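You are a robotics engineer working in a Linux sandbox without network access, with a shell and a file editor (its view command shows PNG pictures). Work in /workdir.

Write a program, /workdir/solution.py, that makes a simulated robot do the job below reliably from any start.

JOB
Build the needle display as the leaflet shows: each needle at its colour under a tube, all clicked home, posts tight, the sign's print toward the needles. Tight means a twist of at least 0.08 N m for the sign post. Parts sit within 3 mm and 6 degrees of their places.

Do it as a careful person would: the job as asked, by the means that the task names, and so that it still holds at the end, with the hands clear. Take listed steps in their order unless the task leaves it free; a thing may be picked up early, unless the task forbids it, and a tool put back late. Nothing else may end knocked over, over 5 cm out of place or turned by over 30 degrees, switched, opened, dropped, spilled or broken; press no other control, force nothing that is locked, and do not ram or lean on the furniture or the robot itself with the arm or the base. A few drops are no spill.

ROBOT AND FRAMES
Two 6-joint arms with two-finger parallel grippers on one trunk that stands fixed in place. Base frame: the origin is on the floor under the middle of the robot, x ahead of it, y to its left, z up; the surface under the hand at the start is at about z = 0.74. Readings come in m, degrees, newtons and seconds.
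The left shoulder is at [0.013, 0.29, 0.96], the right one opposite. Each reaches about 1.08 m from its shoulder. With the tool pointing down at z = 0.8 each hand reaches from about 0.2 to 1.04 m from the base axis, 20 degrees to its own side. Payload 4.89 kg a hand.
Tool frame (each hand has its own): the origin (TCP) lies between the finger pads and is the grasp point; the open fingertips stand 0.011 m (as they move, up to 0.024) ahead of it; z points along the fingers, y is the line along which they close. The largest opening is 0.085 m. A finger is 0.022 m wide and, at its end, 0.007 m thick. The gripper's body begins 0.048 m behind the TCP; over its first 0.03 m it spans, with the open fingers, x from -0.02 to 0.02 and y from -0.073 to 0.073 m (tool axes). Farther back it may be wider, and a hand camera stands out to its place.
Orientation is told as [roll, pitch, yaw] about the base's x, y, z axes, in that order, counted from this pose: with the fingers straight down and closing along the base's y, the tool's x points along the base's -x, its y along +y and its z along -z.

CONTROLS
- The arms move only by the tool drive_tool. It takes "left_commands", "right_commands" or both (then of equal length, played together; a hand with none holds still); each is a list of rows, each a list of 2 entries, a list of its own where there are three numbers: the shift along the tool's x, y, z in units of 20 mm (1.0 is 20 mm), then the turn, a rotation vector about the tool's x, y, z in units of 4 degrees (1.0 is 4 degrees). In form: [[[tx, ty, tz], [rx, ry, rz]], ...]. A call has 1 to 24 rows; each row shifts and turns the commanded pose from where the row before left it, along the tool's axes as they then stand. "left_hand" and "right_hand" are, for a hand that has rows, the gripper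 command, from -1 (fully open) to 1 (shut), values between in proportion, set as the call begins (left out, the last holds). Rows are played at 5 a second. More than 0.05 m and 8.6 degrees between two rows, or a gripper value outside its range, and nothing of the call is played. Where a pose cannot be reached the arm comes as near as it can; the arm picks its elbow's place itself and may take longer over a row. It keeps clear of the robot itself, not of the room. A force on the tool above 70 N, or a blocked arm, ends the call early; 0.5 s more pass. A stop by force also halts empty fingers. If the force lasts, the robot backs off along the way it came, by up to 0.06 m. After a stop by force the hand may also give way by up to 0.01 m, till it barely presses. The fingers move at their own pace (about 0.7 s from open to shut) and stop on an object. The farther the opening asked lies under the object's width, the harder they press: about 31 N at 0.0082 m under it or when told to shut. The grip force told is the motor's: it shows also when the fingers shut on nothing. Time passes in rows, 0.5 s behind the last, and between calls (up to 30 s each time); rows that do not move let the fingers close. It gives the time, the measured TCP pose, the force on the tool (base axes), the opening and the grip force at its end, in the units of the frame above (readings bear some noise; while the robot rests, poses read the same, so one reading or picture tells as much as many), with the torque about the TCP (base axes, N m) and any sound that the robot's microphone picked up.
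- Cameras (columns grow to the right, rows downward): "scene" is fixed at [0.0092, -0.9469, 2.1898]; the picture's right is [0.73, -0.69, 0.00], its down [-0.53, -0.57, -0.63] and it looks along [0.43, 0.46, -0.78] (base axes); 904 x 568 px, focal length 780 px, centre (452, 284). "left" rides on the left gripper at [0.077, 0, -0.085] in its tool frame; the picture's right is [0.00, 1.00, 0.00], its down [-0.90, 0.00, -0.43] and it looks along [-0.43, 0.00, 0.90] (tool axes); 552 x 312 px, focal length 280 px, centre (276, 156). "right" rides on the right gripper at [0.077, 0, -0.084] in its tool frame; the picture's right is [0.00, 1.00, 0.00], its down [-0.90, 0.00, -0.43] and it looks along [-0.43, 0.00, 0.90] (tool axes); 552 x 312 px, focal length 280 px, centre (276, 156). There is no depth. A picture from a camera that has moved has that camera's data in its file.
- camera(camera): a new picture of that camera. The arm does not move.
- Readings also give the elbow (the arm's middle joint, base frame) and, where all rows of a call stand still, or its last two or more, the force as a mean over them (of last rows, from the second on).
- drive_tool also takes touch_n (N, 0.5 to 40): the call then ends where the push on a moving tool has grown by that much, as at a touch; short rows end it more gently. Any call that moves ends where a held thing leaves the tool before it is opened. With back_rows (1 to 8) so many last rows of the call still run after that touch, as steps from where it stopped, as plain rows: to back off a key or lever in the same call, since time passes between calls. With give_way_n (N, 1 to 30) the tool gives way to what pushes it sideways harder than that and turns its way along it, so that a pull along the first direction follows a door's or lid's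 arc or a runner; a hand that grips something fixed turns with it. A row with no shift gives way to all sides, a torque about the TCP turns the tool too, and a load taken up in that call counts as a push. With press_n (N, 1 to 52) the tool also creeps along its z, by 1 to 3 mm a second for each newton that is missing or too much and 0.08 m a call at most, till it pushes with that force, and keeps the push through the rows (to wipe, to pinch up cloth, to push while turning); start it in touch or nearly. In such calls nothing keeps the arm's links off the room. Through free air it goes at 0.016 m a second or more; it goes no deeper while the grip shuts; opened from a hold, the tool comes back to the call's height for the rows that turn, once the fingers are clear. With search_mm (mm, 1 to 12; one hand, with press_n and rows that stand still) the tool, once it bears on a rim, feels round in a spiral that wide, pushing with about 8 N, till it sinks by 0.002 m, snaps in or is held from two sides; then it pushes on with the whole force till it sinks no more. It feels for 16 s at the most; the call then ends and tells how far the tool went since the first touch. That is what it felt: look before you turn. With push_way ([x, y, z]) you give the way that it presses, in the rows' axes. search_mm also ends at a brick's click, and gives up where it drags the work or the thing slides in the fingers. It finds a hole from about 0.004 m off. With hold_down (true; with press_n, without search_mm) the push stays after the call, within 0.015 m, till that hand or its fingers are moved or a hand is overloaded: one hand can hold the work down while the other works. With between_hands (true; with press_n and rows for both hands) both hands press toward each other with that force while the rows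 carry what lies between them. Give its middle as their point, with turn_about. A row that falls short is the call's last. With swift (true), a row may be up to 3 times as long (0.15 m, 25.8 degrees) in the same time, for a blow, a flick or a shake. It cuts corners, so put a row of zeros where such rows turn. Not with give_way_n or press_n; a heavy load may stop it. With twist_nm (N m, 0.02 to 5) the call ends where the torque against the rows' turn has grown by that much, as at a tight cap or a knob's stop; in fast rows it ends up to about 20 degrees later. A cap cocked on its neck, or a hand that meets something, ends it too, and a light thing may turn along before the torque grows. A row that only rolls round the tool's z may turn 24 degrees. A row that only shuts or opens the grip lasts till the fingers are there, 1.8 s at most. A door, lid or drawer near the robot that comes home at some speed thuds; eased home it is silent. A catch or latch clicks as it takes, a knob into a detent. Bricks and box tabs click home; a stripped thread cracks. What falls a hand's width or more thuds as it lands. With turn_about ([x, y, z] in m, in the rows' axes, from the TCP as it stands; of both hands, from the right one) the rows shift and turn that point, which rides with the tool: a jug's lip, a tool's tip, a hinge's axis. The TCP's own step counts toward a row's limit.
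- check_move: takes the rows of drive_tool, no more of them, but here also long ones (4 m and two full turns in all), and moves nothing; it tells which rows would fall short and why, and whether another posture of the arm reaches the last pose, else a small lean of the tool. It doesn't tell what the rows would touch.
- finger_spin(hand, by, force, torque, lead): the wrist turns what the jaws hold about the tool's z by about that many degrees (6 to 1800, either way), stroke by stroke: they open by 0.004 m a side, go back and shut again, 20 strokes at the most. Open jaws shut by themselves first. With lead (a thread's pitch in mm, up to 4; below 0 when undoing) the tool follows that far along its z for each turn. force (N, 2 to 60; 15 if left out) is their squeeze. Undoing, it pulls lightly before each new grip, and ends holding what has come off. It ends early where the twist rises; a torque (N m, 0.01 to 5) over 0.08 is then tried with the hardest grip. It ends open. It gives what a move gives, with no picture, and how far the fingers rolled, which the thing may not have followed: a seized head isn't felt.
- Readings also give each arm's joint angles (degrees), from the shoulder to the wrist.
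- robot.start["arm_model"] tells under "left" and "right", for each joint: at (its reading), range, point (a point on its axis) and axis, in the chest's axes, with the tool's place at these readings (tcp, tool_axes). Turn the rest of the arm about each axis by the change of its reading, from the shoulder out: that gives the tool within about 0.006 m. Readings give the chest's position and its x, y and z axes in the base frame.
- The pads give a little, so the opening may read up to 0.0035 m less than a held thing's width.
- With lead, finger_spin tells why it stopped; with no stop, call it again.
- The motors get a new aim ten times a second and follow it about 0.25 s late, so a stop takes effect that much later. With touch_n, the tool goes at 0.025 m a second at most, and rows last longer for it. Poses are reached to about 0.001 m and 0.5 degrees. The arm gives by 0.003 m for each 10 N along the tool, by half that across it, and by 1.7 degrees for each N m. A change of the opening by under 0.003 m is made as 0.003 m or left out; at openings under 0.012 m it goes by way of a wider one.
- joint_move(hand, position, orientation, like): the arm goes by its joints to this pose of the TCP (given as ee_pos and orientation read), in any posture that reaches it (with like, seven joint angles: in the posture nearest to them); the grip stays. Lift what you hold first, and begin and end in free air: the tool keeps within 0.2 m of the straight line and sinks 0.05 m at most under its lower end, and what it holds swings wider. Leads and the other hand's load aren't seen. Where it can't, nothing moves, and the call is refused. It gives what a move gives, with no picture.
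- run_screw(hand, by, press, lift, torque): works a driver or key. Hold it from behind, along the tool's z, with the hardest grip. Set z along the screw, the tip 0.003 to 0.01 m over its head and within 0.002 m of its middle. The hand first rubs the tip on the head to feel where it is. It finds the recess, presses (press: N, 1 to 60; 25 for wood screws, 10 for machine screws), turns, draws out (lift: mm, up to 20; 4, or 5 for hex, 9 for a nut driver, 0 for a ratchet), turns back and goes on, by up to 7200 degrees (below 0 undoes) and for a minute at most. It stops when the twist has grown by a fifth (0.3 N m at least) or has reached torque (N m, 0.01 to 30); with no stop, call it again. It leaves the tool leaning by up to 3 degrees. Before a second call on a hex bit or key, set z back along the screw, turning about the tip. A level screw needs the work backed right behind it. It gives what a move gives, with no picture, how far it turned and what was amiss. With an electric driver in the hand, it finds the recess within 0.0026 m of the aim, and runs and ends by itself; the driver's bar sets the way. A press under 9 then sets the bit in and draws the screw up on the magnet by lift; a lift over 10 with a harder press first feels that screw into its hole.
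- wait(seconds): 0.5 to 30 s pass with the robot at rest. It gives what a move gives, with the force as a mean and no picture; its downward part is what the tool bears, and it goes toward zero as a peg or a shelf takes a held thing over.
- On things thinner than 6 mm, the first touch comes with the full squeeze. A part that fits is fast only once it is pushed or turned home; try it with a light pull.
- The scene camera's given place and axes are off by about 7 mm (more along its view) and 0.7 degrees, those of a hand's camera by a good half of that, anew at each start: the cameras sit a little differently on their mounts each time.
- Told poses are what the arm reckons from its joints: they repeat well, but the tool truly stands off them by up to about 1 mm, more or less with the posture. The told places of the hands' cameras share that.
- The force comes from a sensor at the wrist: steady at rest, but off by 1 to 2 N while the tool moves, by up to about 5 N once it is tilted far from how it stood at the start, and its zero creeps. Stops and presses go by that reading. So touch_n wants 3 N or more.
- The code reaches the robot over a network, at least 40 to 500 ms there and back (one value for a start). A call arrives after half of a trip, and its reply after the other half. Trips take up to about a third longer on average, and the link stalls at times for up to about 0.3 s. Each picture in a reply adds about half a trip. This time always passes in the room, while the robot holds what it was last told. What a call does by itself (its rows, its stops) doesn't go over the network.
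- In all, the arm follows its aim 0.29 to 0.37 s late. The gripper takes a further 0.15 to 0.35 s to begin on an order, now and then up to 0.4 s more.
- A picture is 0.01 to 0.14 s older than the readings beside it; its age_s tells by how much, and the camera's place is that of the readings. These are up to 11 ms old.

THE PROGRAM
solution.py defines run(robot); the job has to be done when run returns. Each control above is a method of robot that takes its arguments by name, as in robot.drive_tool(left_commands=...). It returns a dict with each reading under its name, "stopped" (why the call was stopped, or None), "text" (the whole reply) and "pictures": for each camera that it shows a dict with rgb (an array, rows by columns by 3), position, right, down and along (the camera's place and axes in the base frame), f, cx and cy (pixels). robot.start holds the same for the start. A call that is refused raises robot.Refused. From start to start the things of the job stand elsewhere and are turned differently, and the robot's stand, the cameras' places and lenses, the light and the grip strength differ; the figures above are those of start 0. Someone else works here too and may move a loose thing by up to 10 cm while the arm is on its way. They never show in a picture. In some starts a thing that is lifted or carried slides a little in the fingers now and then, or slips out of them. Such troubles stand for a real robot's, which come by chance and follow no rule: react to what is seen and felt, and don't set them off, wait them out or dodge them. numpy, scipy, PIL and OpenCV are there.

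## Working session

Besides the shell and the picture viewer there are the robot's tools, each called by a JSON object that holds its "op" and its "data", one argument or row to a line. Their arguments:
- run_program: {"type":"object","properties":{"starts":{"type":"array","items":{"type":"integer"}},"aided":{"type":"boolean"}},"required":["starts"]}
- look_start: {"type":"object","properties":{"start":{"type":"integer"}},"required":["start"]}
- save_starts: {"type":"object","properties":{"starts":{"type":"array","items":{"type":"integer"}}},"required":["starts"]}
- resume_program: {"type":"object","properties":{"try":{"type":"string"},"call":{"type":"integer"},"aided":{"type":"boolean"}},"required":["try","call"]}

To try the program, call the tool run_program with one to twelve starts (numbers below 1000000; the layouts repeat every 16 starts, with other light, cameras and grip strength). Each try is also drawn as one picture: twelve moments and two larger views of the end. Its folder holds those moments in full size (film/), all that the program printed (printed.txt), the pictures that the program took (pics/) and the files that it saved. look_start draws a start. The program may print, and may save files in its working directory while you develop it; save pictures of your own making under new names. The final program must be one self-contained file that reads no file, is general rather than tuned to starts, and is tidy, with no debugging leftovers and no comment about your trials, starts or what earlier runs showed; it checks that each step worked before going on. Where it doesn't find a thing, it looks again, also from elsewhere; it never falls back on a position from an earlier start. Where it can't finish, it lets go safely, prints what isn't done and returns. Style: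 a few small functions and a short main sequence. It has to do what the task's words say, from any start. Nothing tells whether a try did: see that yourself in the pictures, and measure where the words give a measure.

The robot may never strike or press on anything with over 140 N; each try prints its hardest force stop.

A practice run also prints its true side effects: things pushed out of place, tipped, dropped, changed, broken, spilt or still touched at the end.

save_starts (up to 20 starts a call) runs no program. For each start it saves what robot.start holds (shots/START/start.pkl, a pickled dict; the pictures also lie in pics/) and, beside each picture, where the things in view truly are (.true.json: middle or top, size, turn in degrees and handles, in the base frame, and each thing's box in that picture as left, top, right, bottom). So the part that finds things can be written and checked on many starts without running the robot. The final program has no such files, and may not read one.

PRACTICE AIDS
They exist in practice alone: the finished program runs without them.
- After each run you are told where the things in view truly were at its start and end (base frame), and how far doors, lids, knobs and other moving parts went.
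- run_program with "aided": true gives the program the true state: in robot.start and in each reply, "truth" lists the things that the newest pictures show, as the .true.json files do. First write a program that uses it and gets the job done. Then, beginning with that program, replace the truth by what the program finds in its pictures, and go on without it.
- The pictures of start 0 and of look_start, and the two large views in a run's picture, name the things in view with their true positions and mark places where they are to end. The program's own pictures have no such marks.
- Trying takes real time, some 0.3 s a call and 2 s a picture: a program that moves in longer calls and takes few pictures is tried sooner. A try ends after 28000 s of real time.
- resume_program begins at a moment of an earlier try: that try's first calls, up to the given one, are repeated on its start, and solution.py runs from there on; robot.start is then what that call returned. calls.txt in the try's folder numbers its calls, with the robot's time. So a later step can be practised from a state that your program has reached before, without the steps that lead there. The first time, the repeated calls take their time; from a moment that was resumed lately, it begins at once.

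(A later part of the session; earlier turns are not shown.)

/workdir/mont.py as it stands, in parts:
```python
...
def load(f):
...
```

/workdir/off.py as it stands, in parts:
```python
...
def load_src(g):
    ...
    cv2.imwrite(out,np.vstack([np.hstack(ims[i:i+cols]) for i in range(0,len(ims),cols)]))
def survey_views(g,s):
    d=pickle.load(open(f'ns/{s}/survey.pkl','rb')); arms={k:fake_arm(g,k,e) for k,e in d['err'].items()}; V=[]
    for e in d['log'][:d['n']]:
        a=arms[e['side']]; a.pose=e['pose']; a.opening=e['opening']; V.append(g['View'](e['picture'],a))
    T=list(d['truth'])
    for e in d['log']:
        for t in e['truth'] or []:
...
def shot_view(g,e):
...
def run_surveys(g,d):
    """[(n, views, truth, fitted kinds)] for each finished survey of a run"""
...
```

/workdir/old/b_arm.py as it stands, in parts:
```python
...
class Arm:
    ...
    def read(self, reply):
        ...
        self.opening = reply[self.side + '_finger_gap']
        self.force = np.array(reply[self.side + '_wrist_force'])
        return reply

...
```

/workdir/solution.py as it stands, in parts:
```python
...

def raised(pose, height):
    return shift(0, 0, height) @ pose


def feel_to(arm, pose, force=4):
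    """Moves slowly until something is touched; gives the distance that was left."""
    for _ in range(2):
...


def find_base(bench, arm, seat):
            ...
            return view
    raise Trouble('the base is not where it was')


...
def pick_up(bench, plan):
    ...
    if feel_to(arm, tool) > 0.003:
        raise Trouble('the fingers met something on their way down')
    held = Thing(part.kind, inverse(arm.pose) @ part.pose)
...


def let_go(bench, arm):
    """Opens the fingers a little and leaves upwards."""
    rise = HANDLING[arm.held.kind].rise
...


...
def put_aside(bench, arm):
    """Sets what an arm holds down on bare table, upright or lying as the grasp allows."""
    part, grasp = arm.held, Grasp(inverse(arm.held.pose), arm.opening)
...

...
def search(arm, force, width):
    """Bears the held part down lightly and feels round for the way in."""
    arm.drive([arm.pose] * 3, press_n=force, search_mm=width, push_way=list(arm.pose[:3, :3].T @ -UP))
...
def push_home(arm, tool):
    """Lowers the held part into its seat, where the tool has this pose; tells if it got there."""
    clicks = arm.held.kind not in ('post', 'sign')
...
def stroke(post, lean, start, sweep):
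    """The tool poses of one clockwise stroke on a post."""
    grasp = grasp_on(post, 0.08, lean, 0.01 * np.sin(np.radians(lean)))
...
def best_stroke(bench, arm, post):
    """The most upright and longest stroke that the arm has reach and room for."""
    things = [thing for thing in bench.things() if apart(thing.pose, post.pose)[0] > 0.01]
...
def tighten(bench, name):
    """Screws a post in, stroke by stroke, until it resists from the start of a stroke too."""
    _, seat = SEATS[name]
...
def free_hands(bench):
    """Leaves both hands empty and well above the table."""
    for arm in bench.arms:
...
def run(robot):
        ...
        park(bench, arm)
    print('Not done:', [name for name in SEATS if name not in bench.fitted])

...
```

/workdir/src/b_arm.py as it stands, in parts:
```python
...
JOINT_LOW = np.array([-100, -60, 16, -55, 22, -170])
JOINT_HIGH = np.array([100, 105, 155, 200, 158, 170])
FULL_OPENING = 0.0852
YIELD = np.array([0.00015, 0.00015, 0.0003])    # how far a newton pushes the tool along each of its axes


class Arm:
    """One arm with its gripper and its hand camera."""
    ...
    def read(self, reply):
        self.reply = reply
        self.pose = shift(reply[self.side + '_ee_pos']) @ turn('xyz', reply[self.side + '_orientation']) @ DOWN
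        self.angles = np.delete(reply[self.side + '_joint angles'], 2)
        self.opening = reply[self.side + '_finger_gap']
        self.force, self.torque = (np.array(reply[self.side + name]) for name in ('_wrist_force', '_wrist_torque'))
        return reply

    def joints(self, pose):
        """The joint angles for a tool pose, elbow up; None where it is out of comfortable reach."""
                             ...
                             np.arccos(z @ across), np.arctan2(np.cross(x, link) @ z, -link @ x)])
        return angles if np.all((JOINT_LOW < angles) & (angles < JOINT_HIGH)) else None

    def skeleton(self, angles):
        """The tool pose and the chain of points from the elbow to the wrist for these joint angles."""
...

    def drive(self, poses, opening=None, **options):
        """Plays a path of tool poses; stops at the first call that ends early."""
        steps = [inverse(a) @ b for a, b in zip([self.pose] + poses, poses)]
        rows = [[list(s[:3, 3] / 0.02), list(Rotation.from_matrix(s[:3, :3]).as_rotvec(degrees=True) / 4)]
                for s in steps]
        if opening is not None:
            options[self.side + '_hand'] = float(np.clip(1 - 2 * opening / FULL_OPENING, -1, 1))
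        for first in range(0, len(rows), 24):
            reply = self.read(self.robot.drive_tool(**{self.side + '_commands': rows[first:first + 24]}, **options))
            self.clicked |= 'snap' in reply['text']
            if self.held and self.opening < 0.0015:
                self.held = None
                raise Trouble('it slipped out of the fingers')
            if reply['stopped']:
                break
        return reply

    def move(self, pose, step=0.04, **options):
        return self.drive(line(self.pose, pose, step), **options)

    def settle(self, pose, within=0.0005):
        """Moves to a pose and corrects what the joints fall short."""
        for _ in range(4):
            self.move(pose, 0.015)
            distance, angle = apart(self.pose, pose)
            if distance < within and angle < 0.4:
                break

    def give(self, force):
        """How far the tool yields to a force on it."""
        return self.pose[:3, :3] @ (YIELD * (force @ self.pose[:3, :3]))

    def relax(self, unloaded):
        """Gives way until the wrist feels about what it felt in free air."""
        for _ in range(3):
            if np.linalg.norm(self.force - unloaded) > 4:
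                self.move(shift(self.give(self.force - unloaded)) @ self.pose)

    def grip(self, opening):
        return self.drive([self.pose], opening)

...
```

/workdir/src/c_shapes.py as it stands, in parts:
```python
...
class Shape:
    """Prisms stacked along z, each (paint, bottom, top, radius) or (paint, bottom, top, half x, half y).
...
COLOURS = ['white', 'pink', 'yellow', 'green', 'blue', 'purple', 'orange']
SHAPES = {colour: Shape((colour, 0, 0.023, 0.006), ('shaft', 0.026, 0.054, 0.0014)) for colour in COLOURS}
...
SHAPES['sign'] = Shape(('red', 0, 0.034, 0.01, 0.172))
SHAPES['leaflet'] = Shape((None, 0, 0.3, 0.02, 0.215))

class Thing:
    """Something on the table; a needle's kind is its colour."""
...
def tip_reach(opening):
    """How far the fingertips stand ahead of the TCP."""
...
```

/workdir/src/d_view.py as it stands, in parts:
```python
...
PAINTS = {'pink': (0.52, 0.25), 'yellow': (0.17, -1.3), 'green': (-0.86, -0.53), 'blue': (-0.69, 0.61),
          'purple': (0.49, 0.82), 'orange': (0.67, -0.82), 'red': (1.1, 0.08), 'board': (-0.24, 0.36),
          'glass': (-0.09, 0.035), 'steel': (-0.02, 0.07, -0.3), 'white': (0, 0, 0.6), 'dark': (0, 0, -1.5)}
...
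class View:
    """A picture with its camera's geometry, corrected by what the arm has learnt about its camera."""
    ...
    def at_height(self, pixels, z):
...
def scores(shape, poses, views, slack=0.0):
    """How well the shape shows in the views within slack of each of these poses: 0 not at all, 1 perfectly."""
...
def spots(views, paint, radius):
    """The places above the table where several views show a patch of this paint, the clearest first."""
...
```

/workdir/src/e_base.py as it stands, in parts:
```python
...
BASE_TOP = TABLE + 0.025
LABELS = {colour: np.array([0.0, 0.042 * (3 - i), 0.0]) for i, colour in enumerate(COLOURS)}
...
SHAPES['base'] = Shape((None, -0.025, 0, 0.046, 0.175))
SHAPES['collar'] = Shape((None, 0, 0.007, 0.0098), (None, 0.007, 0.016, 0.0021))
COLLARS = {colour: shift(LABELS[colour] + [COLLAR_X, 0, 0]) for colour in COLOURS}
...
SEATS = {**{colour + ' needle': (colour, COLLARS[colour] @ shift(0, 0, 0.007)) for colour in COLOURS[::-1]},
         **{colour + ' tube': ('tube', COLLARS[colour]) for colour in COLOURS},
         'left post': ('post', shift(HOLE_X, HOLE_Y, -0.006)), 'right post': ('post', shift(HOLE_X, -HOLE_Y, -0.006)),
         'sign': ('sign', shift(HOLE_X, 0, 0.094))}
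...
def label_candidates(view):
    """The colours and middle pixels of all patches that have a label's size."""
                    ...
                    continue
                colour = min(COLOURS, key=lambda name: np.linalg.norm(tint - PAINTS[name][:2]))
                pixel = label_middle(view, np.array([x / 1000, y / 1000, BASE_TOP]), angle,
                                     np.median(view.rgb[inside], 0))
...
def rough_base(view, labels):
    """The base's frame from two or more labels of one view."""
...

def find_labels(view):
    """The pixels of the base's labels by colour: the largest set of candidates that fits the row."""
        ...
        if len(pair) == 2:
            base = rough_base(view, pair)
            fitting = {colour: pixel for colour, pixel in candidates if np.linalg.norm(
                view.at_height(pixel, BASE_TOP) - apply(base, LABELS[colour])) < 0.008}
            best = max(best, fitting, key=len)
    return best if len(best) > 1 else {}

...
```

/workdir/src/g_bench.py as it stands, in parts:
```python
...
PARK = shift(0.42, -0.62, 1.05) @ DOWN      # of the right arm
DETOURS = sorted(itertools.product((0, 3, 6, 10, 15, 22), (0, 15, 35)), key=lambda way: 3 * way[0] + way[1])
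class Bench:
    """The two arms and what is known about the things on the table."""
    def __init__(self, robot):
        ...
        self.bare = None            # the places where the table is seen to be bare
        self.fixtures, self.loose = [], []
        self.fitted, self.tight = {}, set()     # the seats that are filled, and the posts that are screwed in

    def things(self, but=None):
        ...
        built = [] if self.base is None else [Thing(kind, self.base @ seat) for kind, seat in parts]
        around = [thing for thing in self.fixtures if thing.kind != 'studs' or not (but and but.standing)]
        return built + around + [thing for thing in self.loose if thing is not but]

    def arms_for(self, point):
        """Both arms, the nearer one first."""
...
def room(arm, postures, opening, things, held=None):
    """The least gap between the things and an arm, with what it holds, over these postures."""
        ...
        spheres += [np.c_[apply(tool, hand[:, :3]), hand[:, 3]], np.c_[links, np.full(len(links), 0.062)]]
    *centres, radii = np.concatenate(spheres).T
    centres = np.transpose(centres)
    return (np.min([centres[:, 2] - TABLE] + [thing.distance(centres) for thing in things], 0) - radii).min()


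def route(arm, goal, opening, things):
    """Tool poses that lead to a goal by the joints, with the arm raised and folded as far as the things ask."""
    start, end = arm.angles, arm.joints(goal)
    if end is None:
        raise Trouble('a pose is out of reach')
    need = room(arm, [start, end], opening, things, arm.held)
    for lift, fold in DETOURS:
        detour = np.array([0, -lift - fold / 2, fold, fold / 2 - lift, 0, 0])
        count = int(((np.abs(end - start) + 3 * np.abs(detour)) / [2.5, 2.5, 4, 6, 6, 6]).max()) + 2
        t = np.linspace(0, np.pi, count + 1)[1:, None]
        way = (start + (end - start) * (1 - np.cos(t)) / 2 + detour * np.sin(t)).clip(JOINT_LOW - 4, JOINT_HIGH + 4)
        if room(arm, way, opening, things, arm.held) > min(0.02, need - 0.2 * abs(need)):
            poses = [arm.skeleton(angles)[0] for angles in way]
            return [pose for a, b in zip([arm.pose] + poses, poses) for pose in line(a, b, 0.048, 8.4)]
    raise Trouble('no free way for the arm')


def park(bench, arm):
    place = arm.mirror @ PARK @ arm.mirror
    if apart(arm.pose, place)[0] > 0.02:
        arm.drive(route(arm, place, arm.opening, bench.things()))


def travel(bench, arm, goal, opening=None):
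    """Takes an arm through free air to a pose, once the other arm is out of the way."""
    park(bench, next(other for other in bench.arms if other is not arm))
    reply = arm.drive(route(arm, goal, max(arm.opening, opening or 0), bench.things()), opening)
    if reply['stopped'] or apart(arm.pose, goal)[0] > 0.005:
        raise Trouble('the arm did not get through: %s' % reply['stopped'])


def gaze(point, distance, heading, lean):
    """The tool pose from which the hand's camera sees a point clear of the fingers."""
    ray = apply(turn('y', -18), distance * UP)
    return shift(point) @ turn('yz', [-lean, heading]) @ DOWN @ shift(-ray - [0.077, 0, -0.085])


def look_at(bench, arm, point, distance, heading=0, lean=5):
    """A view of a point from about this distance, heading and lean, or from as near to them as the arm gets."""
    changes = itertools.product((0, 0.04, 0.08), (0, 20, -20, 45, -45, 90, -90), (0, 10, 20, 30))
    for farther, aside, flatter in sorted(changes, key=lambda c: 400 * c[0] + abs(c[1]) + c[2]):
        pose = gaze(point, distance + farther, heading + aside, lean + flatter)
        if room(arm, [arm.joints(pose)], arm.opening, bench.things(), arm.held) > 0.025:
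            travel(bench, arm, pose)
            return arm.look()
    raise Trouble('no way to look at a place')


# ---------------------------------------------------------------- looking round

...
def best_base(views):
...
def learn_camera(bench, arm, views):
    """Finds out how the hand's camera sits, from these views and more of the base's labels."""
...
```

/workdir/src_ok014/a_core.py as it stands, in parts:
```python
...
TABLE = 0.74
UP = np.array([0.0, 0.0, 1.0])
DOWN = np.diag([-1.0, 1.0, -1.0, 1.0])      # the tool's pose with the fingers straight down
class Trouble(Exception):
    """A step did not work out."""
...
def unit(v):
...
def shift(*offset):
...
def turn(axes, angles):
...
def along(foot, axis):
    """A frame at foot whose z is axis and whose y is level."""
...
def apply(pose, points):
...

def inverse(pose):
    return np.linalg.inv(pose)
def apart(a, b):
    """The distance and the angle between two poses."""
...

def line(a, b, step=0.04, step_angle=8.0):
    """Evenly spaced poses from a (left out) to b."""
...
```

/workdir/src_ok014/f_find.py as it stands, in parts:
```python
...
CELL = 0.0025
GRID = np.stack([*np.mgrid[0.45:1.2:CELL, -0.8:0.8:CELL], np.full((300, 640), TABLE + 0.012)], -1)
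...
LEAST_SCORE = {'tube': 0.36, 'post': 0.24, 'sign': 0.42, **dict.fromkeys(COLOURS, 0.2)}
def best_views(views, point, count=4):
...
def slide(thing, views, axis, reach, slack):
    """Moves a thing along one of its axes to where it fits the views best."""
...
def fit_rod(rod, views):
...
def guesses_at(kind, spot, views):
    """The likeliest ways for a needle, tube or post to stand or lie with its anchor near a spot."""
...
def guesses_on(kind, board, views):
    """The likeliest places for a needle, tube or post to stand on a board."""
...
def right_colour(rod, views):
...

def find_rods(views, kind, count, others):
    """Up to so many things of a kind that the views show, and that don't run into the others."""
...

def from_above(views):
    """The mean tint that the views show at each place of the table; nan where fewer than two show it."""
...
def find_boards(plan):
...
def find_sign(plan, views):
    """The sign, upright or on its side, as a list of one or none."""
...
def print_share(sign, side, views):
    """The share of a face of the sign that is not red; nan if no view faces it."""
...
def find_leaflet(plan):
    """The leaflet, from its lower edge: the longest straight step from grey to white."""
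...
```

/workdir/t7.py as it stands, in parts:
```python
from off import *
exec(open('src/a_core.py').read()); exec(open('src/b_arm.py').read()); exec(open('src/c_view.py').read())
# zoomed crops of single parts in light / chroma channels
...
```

```bash
cd /workdir && cp -r src src_015 && python3 - <<'EOF'
def sub(path, old, new):
    s=open(path).read(); assert s.count(old)==1,(path,old,s.count(old)); open(path,'w').write(s.replace(old,new))

# ---------------- arm
sub('src/b_arm.py',"YIELD = np.array([0.00015, 0.00015, 0.0003])    # how far a newton pushes the tool along each of its axes\n",
    "YIELD = 0.0006                              # how far the tool gives to a newton\n")
sub('src/b_arm.py',"def joints(self, pose):","def joints(self, pose, slack=0):")
sub('src/b_arm.py',"np.all((JOINT_LOW < angles) & (angles < JOINT_HIGH))","np.all((JOINT_LOW - slack < angles) & (angles < JOINT_HIGH + slack))")
s=open('src/b_arm.py').read()
s=s[:s.index("    def drive(")]+'''    def drive(self, poses, opening=None, **options):
        """Plays a path of tool poses; tells if it was stopped on the way."""
        if opening is not None:
            options[self.side + '_hand'] = float(np.clip(1 - 2 * opening / FULL_OPENING, -1, 1))
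        for first in range(0, len(poses), 24):
            rows = as_rows([self.pose] + poses[first:first + 24])
            reply = self.robot.drive_tool(**{self.side + '_commands': rows}, **options)
            self.read(reply)
            self.clicked |= 'snap' in reply['text']
            if self.held and self.opening < 0.0012:
                self.held = None
                raise Trouble('a part slipped out of the fingers')
            if reply['stopped']:
                return True
        return False

    def move(self, pose, step=0.04, **options):
        return self.drive(line(self.pose, pose, step), **options)

    def settle(self, pose):
        """Moves to a pose and corrects what the joints fall short."""
        for _ in range(4):
            self.move(pose, 0.015)
            if near(self.pose, pose, 0.0005, 0.4):
                break
        if not near(self.pose, pose, 0.003, 2):
            raise Trouble('the arm does not get to its place')

    def relax(self, unloaded):
        """Gives way until the wrist feels about what it felt in free air."""
        for _ in range(3):
            if np.linalg.norm(self.force - unloaded) > 4:
                self.move(shift(0.8 * YIELD * (self.force - unloaded)) @ self.pose)

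    def grip(self, opening):
        self.drive([self.pose], opening)

    def look(self):
        self.shot = self.robot.camera(camera=self.side)
        return View(self.shot['pictures'][self.side], self)
'''
s=s.replace('''class Arm:''','''def as_rows(poses):
    """The rows of drive_tool that lead from the first of these poses through the others."""
    steps = [inverse(a) @ b for a, b in zip(poses, poses[1:])]
    return [[list(step[:3, 3] / 0.02), list(Rotation.from_matrix(step[:3, :3]).as_rotvec(degrees=True) / 4)]
            for step in steps]


class Arm:''')
s=s.replace("        self.reply = reply\n","").replace("'_wrist_torque'))\n        return reply\n","'_wrist_torque'))\n")
s=s.replace("""        self.force, self.torque = (np.array(reply[self.side + name]) for name in ('_wrist_force', '_wrist_torque'))
""","""        self.force = np.array(reply[self.side + '_wrist_force'])
""")
open('src/b_arm.py','w').write(s)
sub('src/a_core.py',"def line(a, b,","""def near(a, b, distance, angle):
    return np.all(np.less(apart(a, b), (distance, angle)))


def line(a, b,""")
sub('src/a_core.py',"def inverse(pose):","""def raised(pose, height):
    return shift(0, 0, height) @ pose


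def inverse(pose):""")

# ---------------- labels
sub('src/e_base.py',"""                colour = min(COLOURS, key=lambda name: np.linalg.norm(tint - PAINTS[name][:2]))
""","""                colour = max(COLOURS, key=lambda name: 0.15 if name == 'white' else tint @ unit(PAINTS[name]))
""")
sub('src/e_base.py',"""def find_labels(view):""","""def labels_in_place(view, candidates, base, within):
    return {colour: pixel for colour, pixel in candidates
            if np.linalg.norm(view.at_height(pixel, BASE_TOP) - apply(base, LABELS[colour])) < within}


def find_labels(view):""")
sub('src/e_base.py',"""            base = rough_base(view, pair)
            fitting = {colour: pixel for colour, pixel in candidates if np.linalg.norm(
                view.at_height(pixel, BASE_TOP) - apply(base, LABELS[colour])) < 0.008}
            best = max(best, fitting, key=len)
    return best if len(best) > 1 else {}""","""            best = max(best, labels_in_place(view, candidates, rough_base(view, pair), 0.008), key=len)
    return best if len(best) > 2 else {}""")
sub('src/e_base.py',"SHAPES['collar'] =","SHAPES['label'] = Shape((None, 0, 0.012, 0.007, 0.017))\nSHAPES['collar'] =")
sub('src/c_shapes.py',"SHAPES['leaflet'] =","SHAPES['peg'] = Shape((None, 0, 0.006, 0.002))\nSHAPES['leaflet'] =")

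# ---------------- finder
s=open('src/f_find.py').read()
a=s.index("def find_rods"); b=s.index("def from_above")
s=s[:a]+'''def turned_over(rod):
    """A lying rod end for end, with its anchor in the same place."""
    return Thing(rod.kind, rod.pose @ shift(0, 0, 2 * rod.shape.anchor) @ turn('y', 180))


def gap_to(things, points):
    return np.min([np.full(len(points), np.inf)] + [thing.distance(points) for thing in things], 0)


def plausible(rod, others):
    """Whether a rod rests on something, and runs into nothing."""
    points = apply(rod.pose, rod.shape.points)
    spine = apply(rod.pose, np.linspace(0.01, rod.shape.length - 0.005, 12)[:, None] * UP)
    bearing = gap_to([thing for thing in others if thing.kind != 'leaflet'], points)
    return (min(bearing.min(), points[:, 2].min() - TABLE) < 0.005
            and gap_to([thing for thing in others if thing.kind != 'studs'], spine).min() > 0.25 * rod.shape.radius)


def find_rods(views, kind, count, others):
    """Up to so many things of a kind that the views show, and that don't run into the others."""
    shape, found = SHAPES[kind], []
    places = spots(views, shape.paint, shape.radius)
    places = places[gap_to([thing for thing in others if thing.kind != 'studs'], places) > 0.003]
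    guesses = [rod for spot in places[:2 * count + 8] for rod in guesses_at(kind, spot, views)]
    guesses += [rod for board in others if board.kind == 'board' for rod in guesses_on(kind, board, views)]
    guesses = sorted(guesses, key=lambda rod: -rod.score)[:3 * count + 4]
    rods = [fit_rod(rod, best_views(views, rod.anchor)) for rod in guesses if rod.score > LEAST_SCORE[kind] / 3]
    if kind in COLOURS:
        rods = [rod for rod in rods if right_colour(rod, views)]
        rods += [fit_rod(turned_over(rod), best_views(views, rod.anchor)) for rod in rods if not rod.standing]
    for rod in sorted(rods, key=lambda rod: -rod.score * (1.5 if rod.standing and kind != 'tube' else 1)):
        if rod.score > LEAST_SCORE[kind] and plausible(rod, others + found):
            found.append(rod)
    return found[:count]


def find_on_seats(views, kind, seats):
    """Parts of a kind that stand loose on these seats."""
    rods = [Thing(kind, seat) for seat in seats]
    for rod in rods:
        slide(rod, best_views(views, rod.anchor), 2, 0.008, 0.002)
    rods = [fit_rod(rod, best_views(views, rod.anchor)) for rod in rods if rod.score > LEAST_SCORE[kind] / 2]
    return [rod for rod in rods if rod.score > LEAST_SCORE[kind] and rod.standing]


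'''+s[b:]
open('src/f_find.py','w').write(s)

# ---------------- bench
sub('src/g_bench.py',"""        self.fixtures, self.loose = [], []
""","""        self.fixtures, self.pegs, self.loose = [], [], []
        self.tried = []             # the tool poses of the grasps so far
""")
sub('src/g_bench.py',"""        around = [thing for thing in self.fixtures if thing.kind != 'studs' or not (but and but.standing)]
        return built + around + [thing for thing in self.loose if thing is not but]
""","""        among_studs = not but or but.kind == 'tube' and not but.standing
        return [thing for thing in built + self.fixtures + self.pegs + self.loose
                if thing is not but and (among_studs or thing.kind != 'studs')]

    def lacking(self, names=SEATS):
        return [name for name in names if name not in self.fitted]
""")
sub('src/g_bench.py',"""    *centres, radii = np.concatenate(spheres).T
    centres = np.transpose(centres)
    return (np.min([centres[:, 2] - TABLE] + [thing.distance(centres) for thing in things], 0) - radii).min()
""","""    spheres = np.concatenate(spheres)
    return (np.minimum(spheres[:, 2] - TABLE, gap_to(things, spheres[:, :3])) - spheres[:, 3]).min()
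""")
s=open('src/g_bench.py').read()
a=s.index("def route"); b=s.index("def gaze")
s=s[:a]+'''def route(arm, goal, opening, things):
    """Tool poses that lead to a goal by the joints, with the arm raised and folded as far as the things ask."""
    start, end = arm.angles, arm.joints(goal, 5)
    need = room(arm, [start, end], opening, things, arm.held)
    for lift, fold in DETOURS if end is not None else []:
        detour = np.array([0, -lift - fold / 2, fold, fold / 2 - lift, 0, 0])
        count = int(((np.abs(end - start) + 3 * np.abs(detour)) / [2.5, 2.5, 4, 6, 6, 6]).max()) + 2
        t = np.linspace(0, np.pi, count + 1)[1:, None]
        way = (start + (end - start) * (1 - np.cos(t)) / 2 + detour * np.sin(t)).clip(JOINT_LOW - 5, JOINT_HIGH + 5)
        if room(arm, way, opening, things, arm.held) > min(0.02, need - 0.2 * abs(need)):
            poses = [arm.skeleton(angles)[0] for angles in way]
            return [pose for a, b in zip([arm.pose] + poses, poses) for pose in line(a, b, 0.042, 7.5)]
    return None


def go(bench, arm, goal, opening=None):
    """Takes an arm through free air to a pose; tells if there was a way."""
    way = route(arm, goal, max(arm.opening, opening or 0), bench.things())
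    if way and arm.drive(way, opening):
        raise Trouble('the arm was stopped on its way')
    return bool(way)


def park(bench, arm):
    place = arm.mirror @ PARK @ arm.mirror
    if not near(arm.pose, place, 0.03, 10) and not go(bench, arm, place):
        raise Trouble('the %s arm finds no way back' % arm.side)


def travel(bench, arm, goal, opening=None):
    park(bench, bench.other(arm))
    if not go(bench, arm, goal, opening):
        raise Trouble('the %s arm finds no free way' % arm.side)


'''+s[b:]
s=s.replace('''    def arms_for(self, point):''','''    def other(self, arm):
        return self.arms[arm is self.arms[0]]

    def arms_for(self, point):''')
a=s.index("def look_at"); b=s.index("# ---------------------------------------------------------------- looking round")
s=s[:a]+'''def look_at(bench, arm, point, distance, heading=0, lean=5):
    """A view of a point from about this distance, heading and lean, or from as near to them as the arm gets."""
    park(bench, bench.other(arm))
    changes = itertools.product((0, 0.04, 0.08, 0.14), (0, 20, -20, 45, -45, 90, -90), (0, 10, 20, 30, -15))
    for farther, aside, flatter in sorted(changes, key=lambda c: 400 * c[0] + abs(c[1]) + abs(c[2])):
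        pose = gaze(point, distance + farther, heading + aside, lean + flatter)
        if room(arm, [arm.joints(pose)], arm.opening, bench.things(), arm.held) > 0.025 and go(bench, arm, pose):
            return arm.look()
    raise Trouble('there is no way to look at a place')


'''+s[b:]
a=s.index("def survey")
s=s[:a]+'''def find_parts(bench, views, plan, kind):
    """The loose parts of a kind, on the table or standing on their seats."""
    seats = [bench.base @ SEATS[name][1] for name in bench.lacking() if SEATS[name][0] == kind]
    if kind == 'sign':
        return find_sign(plan, views) if seats else []
    found = find_on_seats(views, kind, seats)
    label = [Thing('label', bench.base @ shift(LABELS[kind]))] if kind in COLOURS else []
    if len(found) < len(seats):
        found += find_rods(views, kind, len(seats) - len(found), bench.things() + found + label)
    return found


def survey(bench, heading):
    """Looks over the whole table and finds all things on it anew."""
    views = []
    for arm in bench.arms[::-1]:
        seen = sweep(bench, arm, heading)
        if not arm.camera_error.any():
            learn_camera(bench, arm, seen)
        views += seen
    plan = from_above(views)
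    bench.base = best_base(views)
    bench.bare = (np.abs(plan) < [0.08, 0.08, 0.35]).all(-1)
    bench.fixtures, bench.loose = [find_leaflet(plan)] + find_boards(plan), []
    for kind in ['sign', 'tube', 'post'] + COLOURS[::-1]:
        bench.loose += find_parts(bench, views, plan, kind)
'''
open('src/g_bench.py','w').write(s)
EOF
cat > src/h_pick.py <<'EOF'


# ---------------------------------------------------------------- planning a move

ROOMY, TIGHT = 0.008, -0.002
WIDE, NARROW = 0.009, 0.006     # the play with which the fingers come down on a part, and leave it
EASY_POSTURE = np.array([0, 30, 75, 105, 90, 0])

# How a part is handled: the height of the fingertips on it when it stands and when it lies, the height
# from which the hand comes straight down, and the heights and widths at which it can be held just to shift it.
Handling = collections.namedtuple('Handling', 'standing lying rise holds')
HANDLING = {'tube': Handling(0.053, 0.042, 0.075, [(0.033, 0.022), (0.012, 0.022), (0.054, 0.022)]),
            'post': Handling(0.08, 0.08, 0.055, [(0.057, 0.016), (0.025, 0.016), (0.09, 0.016)]),
            'sign': Handling(0.02, None, 0.035, []),
            **dict.fromkeys(COLOURS, Handling(0.008, 0.013, 0.06, [(0.013, 0.012), (0.006, 0.012), (0.046, 0.0028)]))}

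# A grasp is the tool's pose in the part's frame; the goal is where the action is to leave the part.
Grasp = collections.namedtuple('Grasp', 'pose width')
Plan = collections.namedtuple('Plan', 'merit action arm part grasp goal')


def best(options):
    return max(options, key=lambda option: option[0], default=(-np.inf, None))


def grasp_on(width, height, lean, depth, corner=0, flip=0):
    """A grasp with the fingertips' middle, or a corner, at this height and that deep beyond a part's axis."""
    return Grasp(shift(depth, 0, height) @ turn('y', -lean) @ DOWN
                 @ shift(0.011 * corner, 0, -tip_reach(width)) @ turn('z', flip), width)


def spun(grasp, angle):
    return grasp._replace(pose=turn('z', angle) @ grasp.pose)


def seating_grasps(part):
    """The grasps from which a part can go straight to its seat."""
    handling, radius = HANDLING[part.kind], part.shape.radius
    width = 2 * radius
    if part.kind == 'sign':
        return [spun(grasp_on(width, handling.standing, lean, 0.005, 0, flip), side) for side in (90, -90)
                for lean, flip in ((10, 0), (25, 0), (10, 180), (25, 180), (35, 180), (45, 180)) if part.standing]
    if part.standing:
        return [grasp_on(width, handling.standing, lean, 0.003) for lean in (15, 25, 35, 45)]
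    return [grasp_on(width, handling.lying, lean, radius - 0.0024, 1) for lean in (45, 38, 52)]


def carrying_grasps(part):
    """The grasps from above by which a lying part can be laid down elsewhere, each with how insecure it is."""
    radius = HANDLING[part.kind].holds[0][1] / 2
    bites = [(radius - 0.003, 0), (0.004, 0), (0.0035, 20), (0.0035, -20), (0.0016, 10), (0.0016, -10)]
    for (height, width), (lean, corner), (depth, roll), flip in itertools.product(
            HANDLING[part.kind].holds, ((90, 0), (90, 0.7), (90, -0.7), (65, 1), (115, -1)), bites, (0, 180)):
        yield spun(grasp_on(width, height, lean, depth, corner, flip), roll), (depth < 0.002) + (width < 0.005)
    if part.kind != 'post':
        length = part.shape.length
        for side, flip in itertools.product((0, 0.6, -0.6), (90, -90)):
            ends = grasp_on(length, length / 2, 90, min(0.005, radius - 0.0025))
            yield Grasp(ends.pose @ turn('z', flip) @ shift(0.011 * side, 0, 0), length), 2 * (part.kind != 'tube')


def access(arm, part_pose, kind, grasp, play, things):
    """How good a grasp is to come straight down to: the room on the way, less a little for an awkward posture."""
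    pose, opening = part_pose @ grasp.pose, grasp.width + play
    angles = arm.joints(pose)
    gap = room(arm, [angles], opening, things)
    if gap < TIGHT:
        return -np.inf
    way = [arm.joints(raised(pose, z)) for z in np.linspace(0.006, HANDLING[kind].rise + 0.004, 5)]
    gap = min(ROOMY, gap + 0.006 * (gap > 0.0005), room(arm, way, opening, things))
    return gap - 6e-6 * np.abs(angles - EASY_POSTURE).sum() if gap > TIGHT else -np.inf


def direct_plans(bench, arm, parts, seat):
    """The ways for an arm to take one of these parts straight to the seat."""
    seat, goals = bench.base @ seat, {}
    for part in parts:
        things = bench.things(part)
        for k, grasp in enumerate(seating_grasps(part)):
            merit, angle = best((access(arm, part.pose, part.kind, spun(grasp, angle), WIDE, things), angle)
                                for angle in (part.spins if part.standing else [0]))
            if merit == -np.inf:
                continue
            if (part.standing, k) not in goals:
                goals[part.standing, k] = best((access(arm, seat, part.kind, spun(grasp, end), NARROW, things), end)
                                               for end in part.spins)
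            goal_merit, end = goals[part.standing, k]
            yield Plan(np.dot(sorted([merit, goal_merit]), [0.9, 0.1]), insert, arm, part, spun(grasp, angle),
                       inverse(bench.base) @ seat @ turn('z', end - angle))


def resting_places(bench, arm, kind, standing):
    """Poses on bare table in which a part has room all round, and can be taken from to its seat."""
    inland = ndimage.distance_transform_edt(ndimage.binary_closing(bench.bare, iterations=2)) * CELL
    points, things, shape = GRID[::8, ::8][inland[::8, ::8] > 0.035], bench.things(), SHAPES[kind]
    cost = (np.linalg.norm(apply(arm.mirror, points) - [0.74, -0.25, TABLE], axis=1)
            - 12 * np.minimum(gap_to(things, points), 0.075))
    stance = np.eye(4) if standing else shift(-shape.length / 2, 0, shape.radius) @ turn('y', 90)
    parts = [Thing(kind, shift(x, y, TABLE) @ turn('z', yaw) @ stance)
             for x, y, _ in points[np.argsort(cost)[:12:4]] for yaw in range(0, 360, 30)]
    return [part.pose for part in parts if gap_to(things, apply(part.pose, shape.points)).min() > 0.008
            and access(arm, part.pose, kind, seating_grasps(part)[0], WIDE, things) > 0.005]


def detour_plans(bench, arm, parts, _):
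    """The ways for an arm to lay one of these parts down where it is easier to take."""
    lying = [part for part in parts if not part.standing and part.kind != 'sign']
    ways = [(access(arm, part.pose, part.kind, grasp, WIDE, things) - 0.001 * risk
             - bench.doubt(part.pose @ grasp.pose), part, grasp)
            for part in lying for things in [bench.things(part)] for grasp, risk in carrying_grasps(part)]
    ways = sorted((way for way in ways if way[0] > -np.inf), key=lambda way: -way[0])[:6]
    places = resting_places(bench, arm, lying[0].kind, False) if ways else []
    for merit, part, grasp in ways:
        goal_merit, goal = best((access(arm, pose, part.kind, grasp, NARROW, bench.things(part)), pose)
                                for pose in places)
        yield Plan(min(merit, goal_merit) - 0.003, lay_down, arm, part, grasp, goal)


def elbow_room(part, pose, things):
    """The gap that the fingers would find on both sides of a lying part at the best of its holds."""
    fingers = np.array([[[-0.002, side * (width / 2 + 0.011), height + z] for side in (1, -1) for z in (-0.01, 0.01)]
                        for height, width in HANDLING[part.kind].holds])
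    return min(0.008, max(gap_to(things, apply(pose, points)).min() for points in fingers))


def drag_plans(bench, arm, parts, _):
    """The ways for the shut fingers to drag one of these parts clear of what it lies against."""
    for part in parts:
        things, holds = bench.things(part), HANDLING[part.kind].holds
        if part.standing or not holds:
            continue
        spine = np.linspace(0, part.shape.length, 12)[:, None] * UP
        now, snug = elbow_room(part, part.pose, things), gap_to(things, apply(part.pose, spine)).min()
        pulls = [np.array([0, across, ahead]) for across in (0, 0.005, -0.005) for ahead in (0, 0.02, -0.02, 0.04, -0.04)]
        gain, pull = best((elbow_room(part, part.pose @ shift(pull), things) - now - 0.01 * np.linalg.norm(pull), pull)
                          for pull in pulls if all(gap_to(things, apply(part.pose, spine + t * pull)).min()
                                                   > min(snug, 0.006) - 0.0015 for t in (0.25, 0.5, 0.75, 1)))
        height, width = holds[0]
        for lean, corner, flip, side in itertools.product((90, 70, 110), (0,), (0, 90, 180, 270), (0, 0.007, -0.007)):
            if gain < 0.001 or lean != 90 and flip % 180 or side and not flip % 180:
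                continue
            touch = grasp_on(0, height - 0.003, lean, -width / 2, np.sign(90 - lean), flip)
            touch = touch._replace(pose=shift(0, side, 0) @ touch.pose)
            merit = min(access(arm, part.pose @ shift(t * pull), part.kind, touch, 0, things) for t in (0, 1))
            yield Plan(min(merit - 0.002, 0.1 * merit - 0.002), drag, arm, part, touch, part.pose @ shift(pull))


def choose(bench, names):
    """The best next move towards filling one of these seats, and that seat's name."""
    firsts = {SEATS[name][0]: name for name in names[::-1]}
    options = []
    for families in ((direct_plans, detour_plans), (drag_plans,)):
        for name in sorted(firsts.values(), key=names.index):
            kind, seat = SEATS[name]
            parts = [part for part in bench.loose if part.kind == kind]
            for arm, family in itertools.product(bench.arms_for(parts[0].anchor) if parts else [], families):
                options += [(plan.merit - bench.doubt(plan.part.pose @ plan.grasp.pose), plan, name)
                            for plan in family(bench, arm, parts, seat) if plan.merit > -np.inf]
                if best(options)[0] > 0.002:
                    return best(options)[1:]
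    if not options:
        raise Trouble('no part for the %s is to be seen, or to be got at' % names[0])
    return best(options)[1:]
EOF
python3 - <<'EOF'
def sub(path, old, new):
    s=open(path).read(); assert s.count(old)==1,(path,old,s.count(old)); open(path,'w').write(s.replace(old,new))
sub('/workdir/src/g_bench.py','''    def other(self, arm):''','''    def doubt(self, tool):
        """What speaks against a grasp that was tried before."""
        return 0.003 * sum(near(tool, tried, 0.006, 15) for tried in self.tried if np.allclose(tool, tried, 0, 0.3))

    def other(self, arm):''')
EOF
cat > src/i_job.py <<'EOF'


# ---------------------------------------------------------------- picking up and putting down

def feel_to(arm, pose, force=4):
    """Moves slowly until something is touched; gives the distance that was left."""
    for _ in range(2):
        if not arm.move(pose, 0.005, touch_n=force) or apart(arm.pose, pose)[0] < 0.014:
            break
    return apart(arm.pose, pose)[0]


def find_base(bench, arm, seat):
    """Measures the base's place anew from the labels by a seat."""
    for distance, heading in ((0.2, 0), (0.3, 30), (0.36, -30)):
        point = apply(bench.base, [0.01, np.clip(seat[1, 3], -0.09, 0.09), 0])
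        view = look_at(bench, arm, point, distance, heading, 10)
        labels = find_labels(view)
        if len(labels) > 3:
            bench.base = rough_base(view, labels)
            return
    raise Trouble('the base is not where it was')


def look_closely(bench, plan):
    """Fits the part's pose to a view from the side and to one from over the grasp; tells if the plan still holds."""
    arm, part, before, tool = plan.arm, plan.part, plan.part.pose, plan.part.pose @ plan.grasp.pose
    across = (tool if part.standing else part.pose)[:3, 1]
    heading = (np.degrees(np.arctan2(across[1], across[0])) + 90) % 180 - 90
    middle = apply(part.pose, part.shape.length / 2 * UP)
    views = [look_at(bench, arm, middle, 0.28 if part.kind == 'sign' else 0.2, heading, 20)]
    travel(bench, arm, raised(tool, HANDLING[part.kind].rise), plan.grasp.width + WIDE)
    views.append(arm.look())
    (fit_sign if part.kind == 'sign' else fit_rod)(part, views)
    if part.score < 0.9 * LEAST_SCORE[part.kind]:
        raise Trouble('a part is not where it was')
    return near(before, part.pose, 0.006, 8)


def reach_down(bench, arm, tool, rise):
    """Lowers the fingers straight down to a pose, feeling for anything in their way."""
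    bench.tried.append(tool)
    arm.settle(raised(tool, rise))
    if feel_to(arm, tool) > 0.003:
        raise Trouble('the fingers met something on their way down')


def pick_up(bench, plan):
    arm, part = plan.arm, plan.part
    tool, rise = part.pose @ plan.grasp.pose, HANDLING[part.kind].rise
    reach_down(bench, arm, tool, rise)
    held = Thing(part.kind, inverse(arm.pose) @ part.pose)
    held.pose[1, 3] = inverse(plan.grasp.pose)[1, 3]
    arm.grip(0)
    if abs(arm.opening - plan.grasp.width) > 0.004:
        raise Trouble('the fingers did not get hold of a part')
    arm.held = held
    bench.loose.remove(part)
    if part.kind in COLOURS and part.standing:
        bench.pegs.append(Thing('peg', part.pose))
    arm.drive([raised(tool, z) for z in (0.003, 0.008, 0.016, 0.03, rise)])


def let_go(arm):
    """Opens the fingers a little and leaves upwards."""
    rise = HANDLING[arm.held.kind].rise
    arm.held = None
    arm.grip(arm.opening + NARROW)
    arm.move(raised(arm.pose, rise), 0.015)


def set_down(bench, arm, goal):
    tool, kind = goal @ inverse(arm.held.pose), arm.held.kind
    travel(bench, arm, raised(tool, HANDLING[kind].rise))
    arm.settle(raised(tool, HANDLING[kind].rise))
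    feel_to(arm, raised(tool, -0.008), 3)
    bench.loose.append(Thing(kind, goal))
    let_go(arm)


def lay_down(bench, plan, _):
    pick_up(bench, plan)
    set_down(bench, plan.arm, plan.goal)


def put_aside(bench, arm):
    """Sets what an arm holds down on bare table, upright or lying as the grasp allows."""
    part, grasp = arm.held, Grasp(inverse(arm.held.pose), arm.opening)
    for standing in (True, False):
        for pose, angle in itertools.product(resting_places(bench, arm, part.kind, standing), part.spins):
            if access(arm, pose, part.kind, spun(grasp, angle), NARROW, bench.things()) > 0.003:
                return set_down(bench, arm, pose @ turn('z', angle))
    raise Trouble('there is no room to put a part down')


def drag(bench, plan, _):
    """Bears lightly on a lying part with the shut fingers and pulls it along."""
    arm, part = plan.arm, plan.part
    tool, rise = part.pose @ plan.grasp.pose, HANDLING[part.kind].rise
    pull = (plan.goal - part.pose)[:3, 3]
    rolled = part.pose[:3, 1] * (pull @ part.pose[:3, 1])
    arm.grip(0)
    reach_down(bench, arm, raised(tool, 0.004), rise)
    arm.move(raised(tool, -0.006), 0.001, touch_n=3)
    pressed = raised(arm.pose, -0.002)
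    arm.drive([pressed] + line(pressed, shift((pull + 0.8 * rolled) * [1, 1, 0]) @ pressed, 0.003))
    arm.move(raised(arm.pose, rise), 0.015)
    survey(bench, 0)


# ---------------------------------------------------------------- seating

def search(arm, force, width):
    """Bears the held part down lightly and feels round for the way in."""
    arm.drive([arm.pose] * 3, press_n=force, search_mm=width, push_way=list(arm.pose[:3, :3].T @ -UP))


def press(arm, force, _):
    arm.move(raised(arm.pose, -0.006 - YIELD * force), 0.0015, touch_n=force)


def push_home(arm, tool):
    """Lowers the held part into its seat, where the tool has this pose; tells if it got there."""
    clicks = arm.held.kind not in ('post', 'sign')
    arm.settle(raised(tool, HANDLING[arm.held.kind].rise))
    unloaded, arm.clicked = arm.force, False
    feel_to(arm, raised(tool, -0.006))
    height = arm.pose[2, 3] - tool[2, 3]
    steps = [(press, 20, 0)] * int(height < 0.0035) + [(search, 20, 3), (press, 22, 0), (search, 24, 5), (press, 26, 0)]
    for step, force, width in steps if height < 0.024 else []:
        if arm.clicked if clicks else arm.pose[2, 3] - tool[2, 3] < 0.002:
            break
        step(arm, force if clicks else force / 2, width)
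        arm.relax(unloaded)
    arm.relax(unloaded)
    return arm.clicked if clicks else arm.pose[2, 3] - tool[2, 3] < 0.0025


def insert(bench, plan, name):
    """Picks a part up and puts it into the seat of this name."""
    arm = plan.arm
    pick_up(bench, plan)
    for attempt in range(3):
        tool = bench.base @ plan.goal @ inverse(arm.held.pose)
        above = raised(tool, HANDLING[arm.held.kind].rise)
        travel(bench, arm, above)
        view = arm.look()
        if attempt or len(labels_in_place(view, label_candidates(view), bench.base, 0.005)) > 1:
            if push_home(arm, tool):
                bench.fitted[name] = SEATS[name]
                return let_go(arm)
            arm.move(above, 0.005)
        find_base(bench, arm, plan.goal)
    raise Trouble('the %s did not go into its seat' % name)


def fill(bench, names):
    """Fills these seats, shifting parts first where they lie awkwardly."""
    for _ in range(5 * len(names) + 3):
        if not bench.lacking(names):
            return
        plan, name = choose(bench, bench.lacking(names))
        if plan.action is insert:
            find_base(bench, plan.arm, plan.goal)
        if look_closely(bench, plan):
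            plan.action(bench, plan, name)
    raise Trouble('the parts do not stay where they are seen')


# ---------------------------------------------------------------- tightening

PITCH, TWIST, POST_WIDTH = 0.001, 0.15, 0.016


def stroke(post, lean, start, sweep):
    """The tool poses of one clockwise stroke on a post."""
    grasp = grasp_on(POST_WIDTH, 0.08, lean, 0.01 * np.sin(np.radians(lean)))
    return [post @ shift(0, 0, -PITCH * angle / 360) @ spun(grasp, start - angle).pose
            for angle in range(0, sweep + 1, 8)]


def best_stroke(bench, arm, post):
    """The most upright and longest stroke that the arm has reach and room for."""
    things = [thing for thing in bench.things() if not near(thing.pose, post, 0.001, 1)]
    for lean, sweep, start in itertools.product((0, 10, 20, 30), (192, 120), range(-180, 180, 15)):
        way = stroke(post, lean, start, sweep)
        postures = [arm.joints(pose) for pose in way + [raised(way[0], HANDLING['post'].rise)]]
        if room(arm, postures, POST_WIDTH + WIDE, things) > 0.004 and np.abs(np.diff(postures[:-1], axis=0)).max() < 20:
            return way
    raise Trouble('there is no room to turn a post')


def tighten(bench, name):
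    """Screws a post in, stroke by stroke, until it resists from the start of a stroke too."""
    seat, rise = SEATS[name][1], HANDLING['post'].rise
    arm = bench.arms_for(apply(bench.base, seat[:3, 3]))[0]
    find_base(bench, arm, seat)
    way, resisted = best_stroke(bench, arm, bench.base @ seat), False
    travel(bench, arm, raised(way[0], rise), POST_WIDTH + WIDE)
    reach_down(bench, arm, way[0], rise)
    for _ in range(24):
        arm.grip(0)
        if abs(arm.opening - POST_WIDTH) > 0.003:
            del bench.fitted[name]
            raise Trouble('the %s is not in its hole' % name)
        resisted, resisted_before = arm.drive(way[1:], twist_nm=TWIST), resisted
        reached = np.argmin([apart(arm.pose, pose)[1] for pose in way])
        drift = (arm.pose - way[reached])[:3, 3] * [0.5, 0.5, 0]
        way = [shift(drift) @ pose for pose in way]
        arm.grip(POST_WIDTH + WIDE)
        if resisted and resisted_before and reached < 5:
            bench.tight.add(name)
            arm.move(raised(arm.pose, rise), 0.015)
            return
        arm.drive(way[reached:0:-2] + way[:1], swift=True)
    raise Trouble('the %s does not get tight' % name)


# ---------------------------------------------------------------- the job

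STAGES = [list(SEATS)[:7], list(SEATS)[7:14], ['left post'], ['right post'], ['sign']]


def inspect(bench):
    """Looks the display over; a seat that turns out to be empty counts as not filled."""
    arm = max(bench.arms, key=lambda arm: arm.pose[0, 3])
    views = [look_at(bench, arm, apply(bench.base, [0.02, 0, 0.04]), 0.3, heading, 35) for heading in (-15, 15)]
    bench.base = best_base(views)
    shown = {name: Thing(kind, bench.base @ seat) for name, (kind, seat) in bench.fitted.items()
             if kind != 'post' and kind + ' tube' not in bench.fitted}
    for name, part in shown.items():
        if scores(part.shape, [part.pose], views, 0.002)[0] < 0.2 or name == 'sign' and print_share(part, -1, views) < 0.25:
            del bench.fitted[name]
    if bench.lacking(shown):
        raise Trouble('not in place: ' + ', '.join(bench.lacking(shown)))


def build(bench):
    for names in STAGES:
        fill(bench, names)
        if names[0].endswith('post'):
            if names[0] not in bench.tight:
                tighten(bench, names[0])
        elif names != STAGES[0] or not bench.fitted.keys() & STAGES[1]:
            inspect(bench)


def free_hands(bench):
    """Leaves both hands empty and well above the table."""
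    for arm in bench.arms:
        try:
            if not arm.held:
                arm.grip(arm.opening + NARROW)
            arm.move(raised(arm.pose, max(0, TABLE + 0.16 - arm.pose[2, 3])), 0.015)
            if arm.held:
                put_aside(bench, arm)
        except (Trouble, arm.robot.Refused) as trouble:
            print('While freeing the %s hand: %s.' % (arm.side, trouble))


def run(robot):
    bench, setbacks, most = Bench(robot), 0, 0
    while setbacks < 5:
        try:
            survey(bench, (0, 0, 35, -35)[setbacks % 4])
            build(bench)
            break
        except (Trouble, robot.Refused) as trouble:
            print('Looking round again, as %s.' % trouble)
            free_hands(bench)
            setbacks, most = 1 if len(bench.fitted) > most else setbacks + 1, max(most, len(bench.fitted))
    for arm in bench.arms:
        park(bench, arm)
    print('Not done:', bench.lacking())
EOF
cat > p2.py <<'EOF'
"""finder + planner on a recorded survey"""
from off import *
G=globals(); load_src(G)
import sys,time,re
np.set_printoptions(precision=3,suppress=True,linewidth=150)
def bench_from(d,k):
    n,E,T,after=run_surveys(G,'runs/'+d)[k]; s=int(d.split('start')[1])
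    class Rb: start=pickle.load(open(f'shots/{s%16}/start.pkl','rb'))
    b=Bench(Rb); V=[shot_view(G,e) for e in E]; old=shot_view(G,after).things
    for name,(kind,seat) in SEATS.items():
        if any(t.kind==kind and near(t.pose,old[0].pose@shift(-.036,0,0)@seat,1e-6,1e-3) for t in old): b.fitted[name]=kind,seat
    b.pegs=[t for t in old if t.kind=='peg']
    for a in b.arms: a.camera_error=np.ones(6)
    G['sweep']=lambda b,a,h:[v for v in V if v.e['side']==a.side]
    survey(b,0); return b,V,T
def show(p,name):
    return '%s %s %s m%.1f w%.0f tilt%.0f'%(name,p.action.__name__,p.arm.side[0],1000*p.merit,1000*p.grasp.width,np.degrees(np.arccos(-(p.part.pose@p.grasp.pose)[2,2])))
def play(b,stages):
    for names in stages:
        for _ in range(20):
            if not b.lacking(names): break
            t0=time.time()
            try: p,name=choose(b,b.lacking(names))
            except Trouble as e: print('   !!',e); return
            print('  ',show(p,name),'%.0fs'%(time.time()-t0),flush=True)
            if p.action is insert: b.loose.remove(p.part); b.fitted[name]=SEATS[name]
            else: p.part.pose=p.goal
if __name__=='__main__':
  for arg in sys.argv[1:]:
    d,k,st=arg.split(':'); t0=time.time(); b,V,T=bench_from(d,int(k))
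    print(d,k,'%.0fs'%(time.time()-t0),' '.join('%s%.0f'%(t.kind[:2],100*t.score) for t in b.loose),[(t.kind,t.anchor) for t in b.loose if not t.standing and t.kind!='tube'])
    play(b,[STAGES[int(c)] for c in st])
EOF
export OMP_NUM_THREADS=1; (python3 p2.py 015_start34:1:0 015_start34:2:0  015_start37:1:0 > /tmp/a.txt 2>&1 & python3 p2.py 015_start41:1:0 015_start45:1:0 015_start45:2: 015_start45:4: 015_start45:6: > /tmp/b.txt 2>&1; wait); cat /tmp/a.txt /tmp/b.txt
```

```text
015_start34 1 37s si70 tu64 tu64 tu64 tu63 tu62 tu57 tu57 po48 po47 bl48 gr52 ye65 pi53 wh58 [('blue', array([0.908, 0.287, 0.746]))]
   green needle insert l m5.3 w12 tilt35 3s
   yellow needle insert l m6.2 w12 tilt35 3s
   pink needle insert l m7.0 w12 tilt25 4s
   white needle insert l m7.3 w12 tilt15 5s
   blue needle drag l m-1.3 w0 tilt0 2s
   blue needle lay_down l m1.8 w12 tilt10 6s
   blue needle lay_down l m4.7 w12 tilt25 4s
   blue needle lay_down l m4.8 w12 tilt25 5s
   blue needle lay_down l m4.8 w12 tilt25 5s
   blue needle lay_down l m4.8 w12 tilt25 5s
   blue needle lay_down l m4.8 w12 tilt25 5s
   blue needle lay_down l m4.7 w12 tilt25 5s
   blue needle lay_down l m4.7 w12 tilt25 4s
   blue needle lay_down l m4.7 w12 tilt25 5s
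   blue needle lay_down l m4.7 w12 tilt25 5s
   blue needle lay_down l m4.7 w12 tilt25 6s
   blue needle lay_down l m4.7 w12 tilt25 4s
   blue needle lay_down l m4.7 w12 tilt25 6s
   blue needle lay_down l m4.7 w12 tilt25 5s
   blue needle lay_down l m4.7 w12 tilt25 8s
015_start34 2 32s si77 tu62 tu61 tu57 tu56 tu56 tu55 tu37 po46 po46 bl40 gr52 ye67 pi47 wh59 [('blue', array([0.906, 0.287, 0.748]))]
   blue needle lay_down l m3.5 w3 tilt3 7s
   blue needle insert l m5.6 w12 tilt45 1s
   green needle insert l m7.4 w12 tilt15 2s
   yellow needle insert l m7.4 w12 tilt15 2s
   pink needle insert l m7.5 w12 tilt15 2s
   white needle insert l m7.5 w12 tilt15 3s
015_start37 1 32s si72 tu67 tu61 tu61 tu58 tu56 tu55 tu49 po50 po45 bl49 gr53 ye71 pi54 wh54 [('blue', array([0.793, 0.035, 0.746]))]
   blue needle lay_down l m3.5 w3 tilt0 6s
   blue needle insert l m5.5 w12 tilt45 1s
   green needle insert l m7.4 w12 tilt15 3s
   yellow needle insert l m7.4 w12 tilt15 3s
   pink needle insert l m7.6 w12 tilt15 3s
   white needle insert l m7.6 w12 tilt15 3s
015_start41 1 30s si63 tu66 tu62 tu60 tu60 tu56 tu47 tu45 po52 po43 pu73 bl31 gr54 ye46 pi50 wh21 [('purple', array([0.752, 0.382, 0.758]))]
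   purple needle lay_down l m4.5 w12 tilt25 6s
   purple needle insert l m5.5 w12 tilt45 1s
   blue needle insert l m7.4 w12 tilt15 2s
   green needle insert l m7.4 w12 tilt15 3s
   yellow needle insert l m7.5 w12 tilt15 3s
   pink needle insert l m7.4 w12 tilt15 3s
   white needle insert l m1.9 w12 tilt15 3s
015_start45 1 22s si72 tu69 tu63 tu63 tu62 tu59 tu59 tu57 po43 po37 wh33 [('white', array([0.806, 0.116, 0.783]))]
   white needle lay_down l m4.2 w12 tilt8 9s
   white needle insert l m7.2 w12 tilt52 1s
015_start45 2 17s si72 tu64 tu63 tu62 tu57 tu56 tu56 tu50 po46 po45 []
015_start45 4 19s si73 tu69 tu63 tu63 tu62 tu59 tu59 tu57 po44 po37 wh35 [('white', array([0.806, 0.117, 0.782]))]
015_start45 6 20s si72 tu64 tu62 tu58 tu57 tu57 tu55 tu51 po47 po45 []
```

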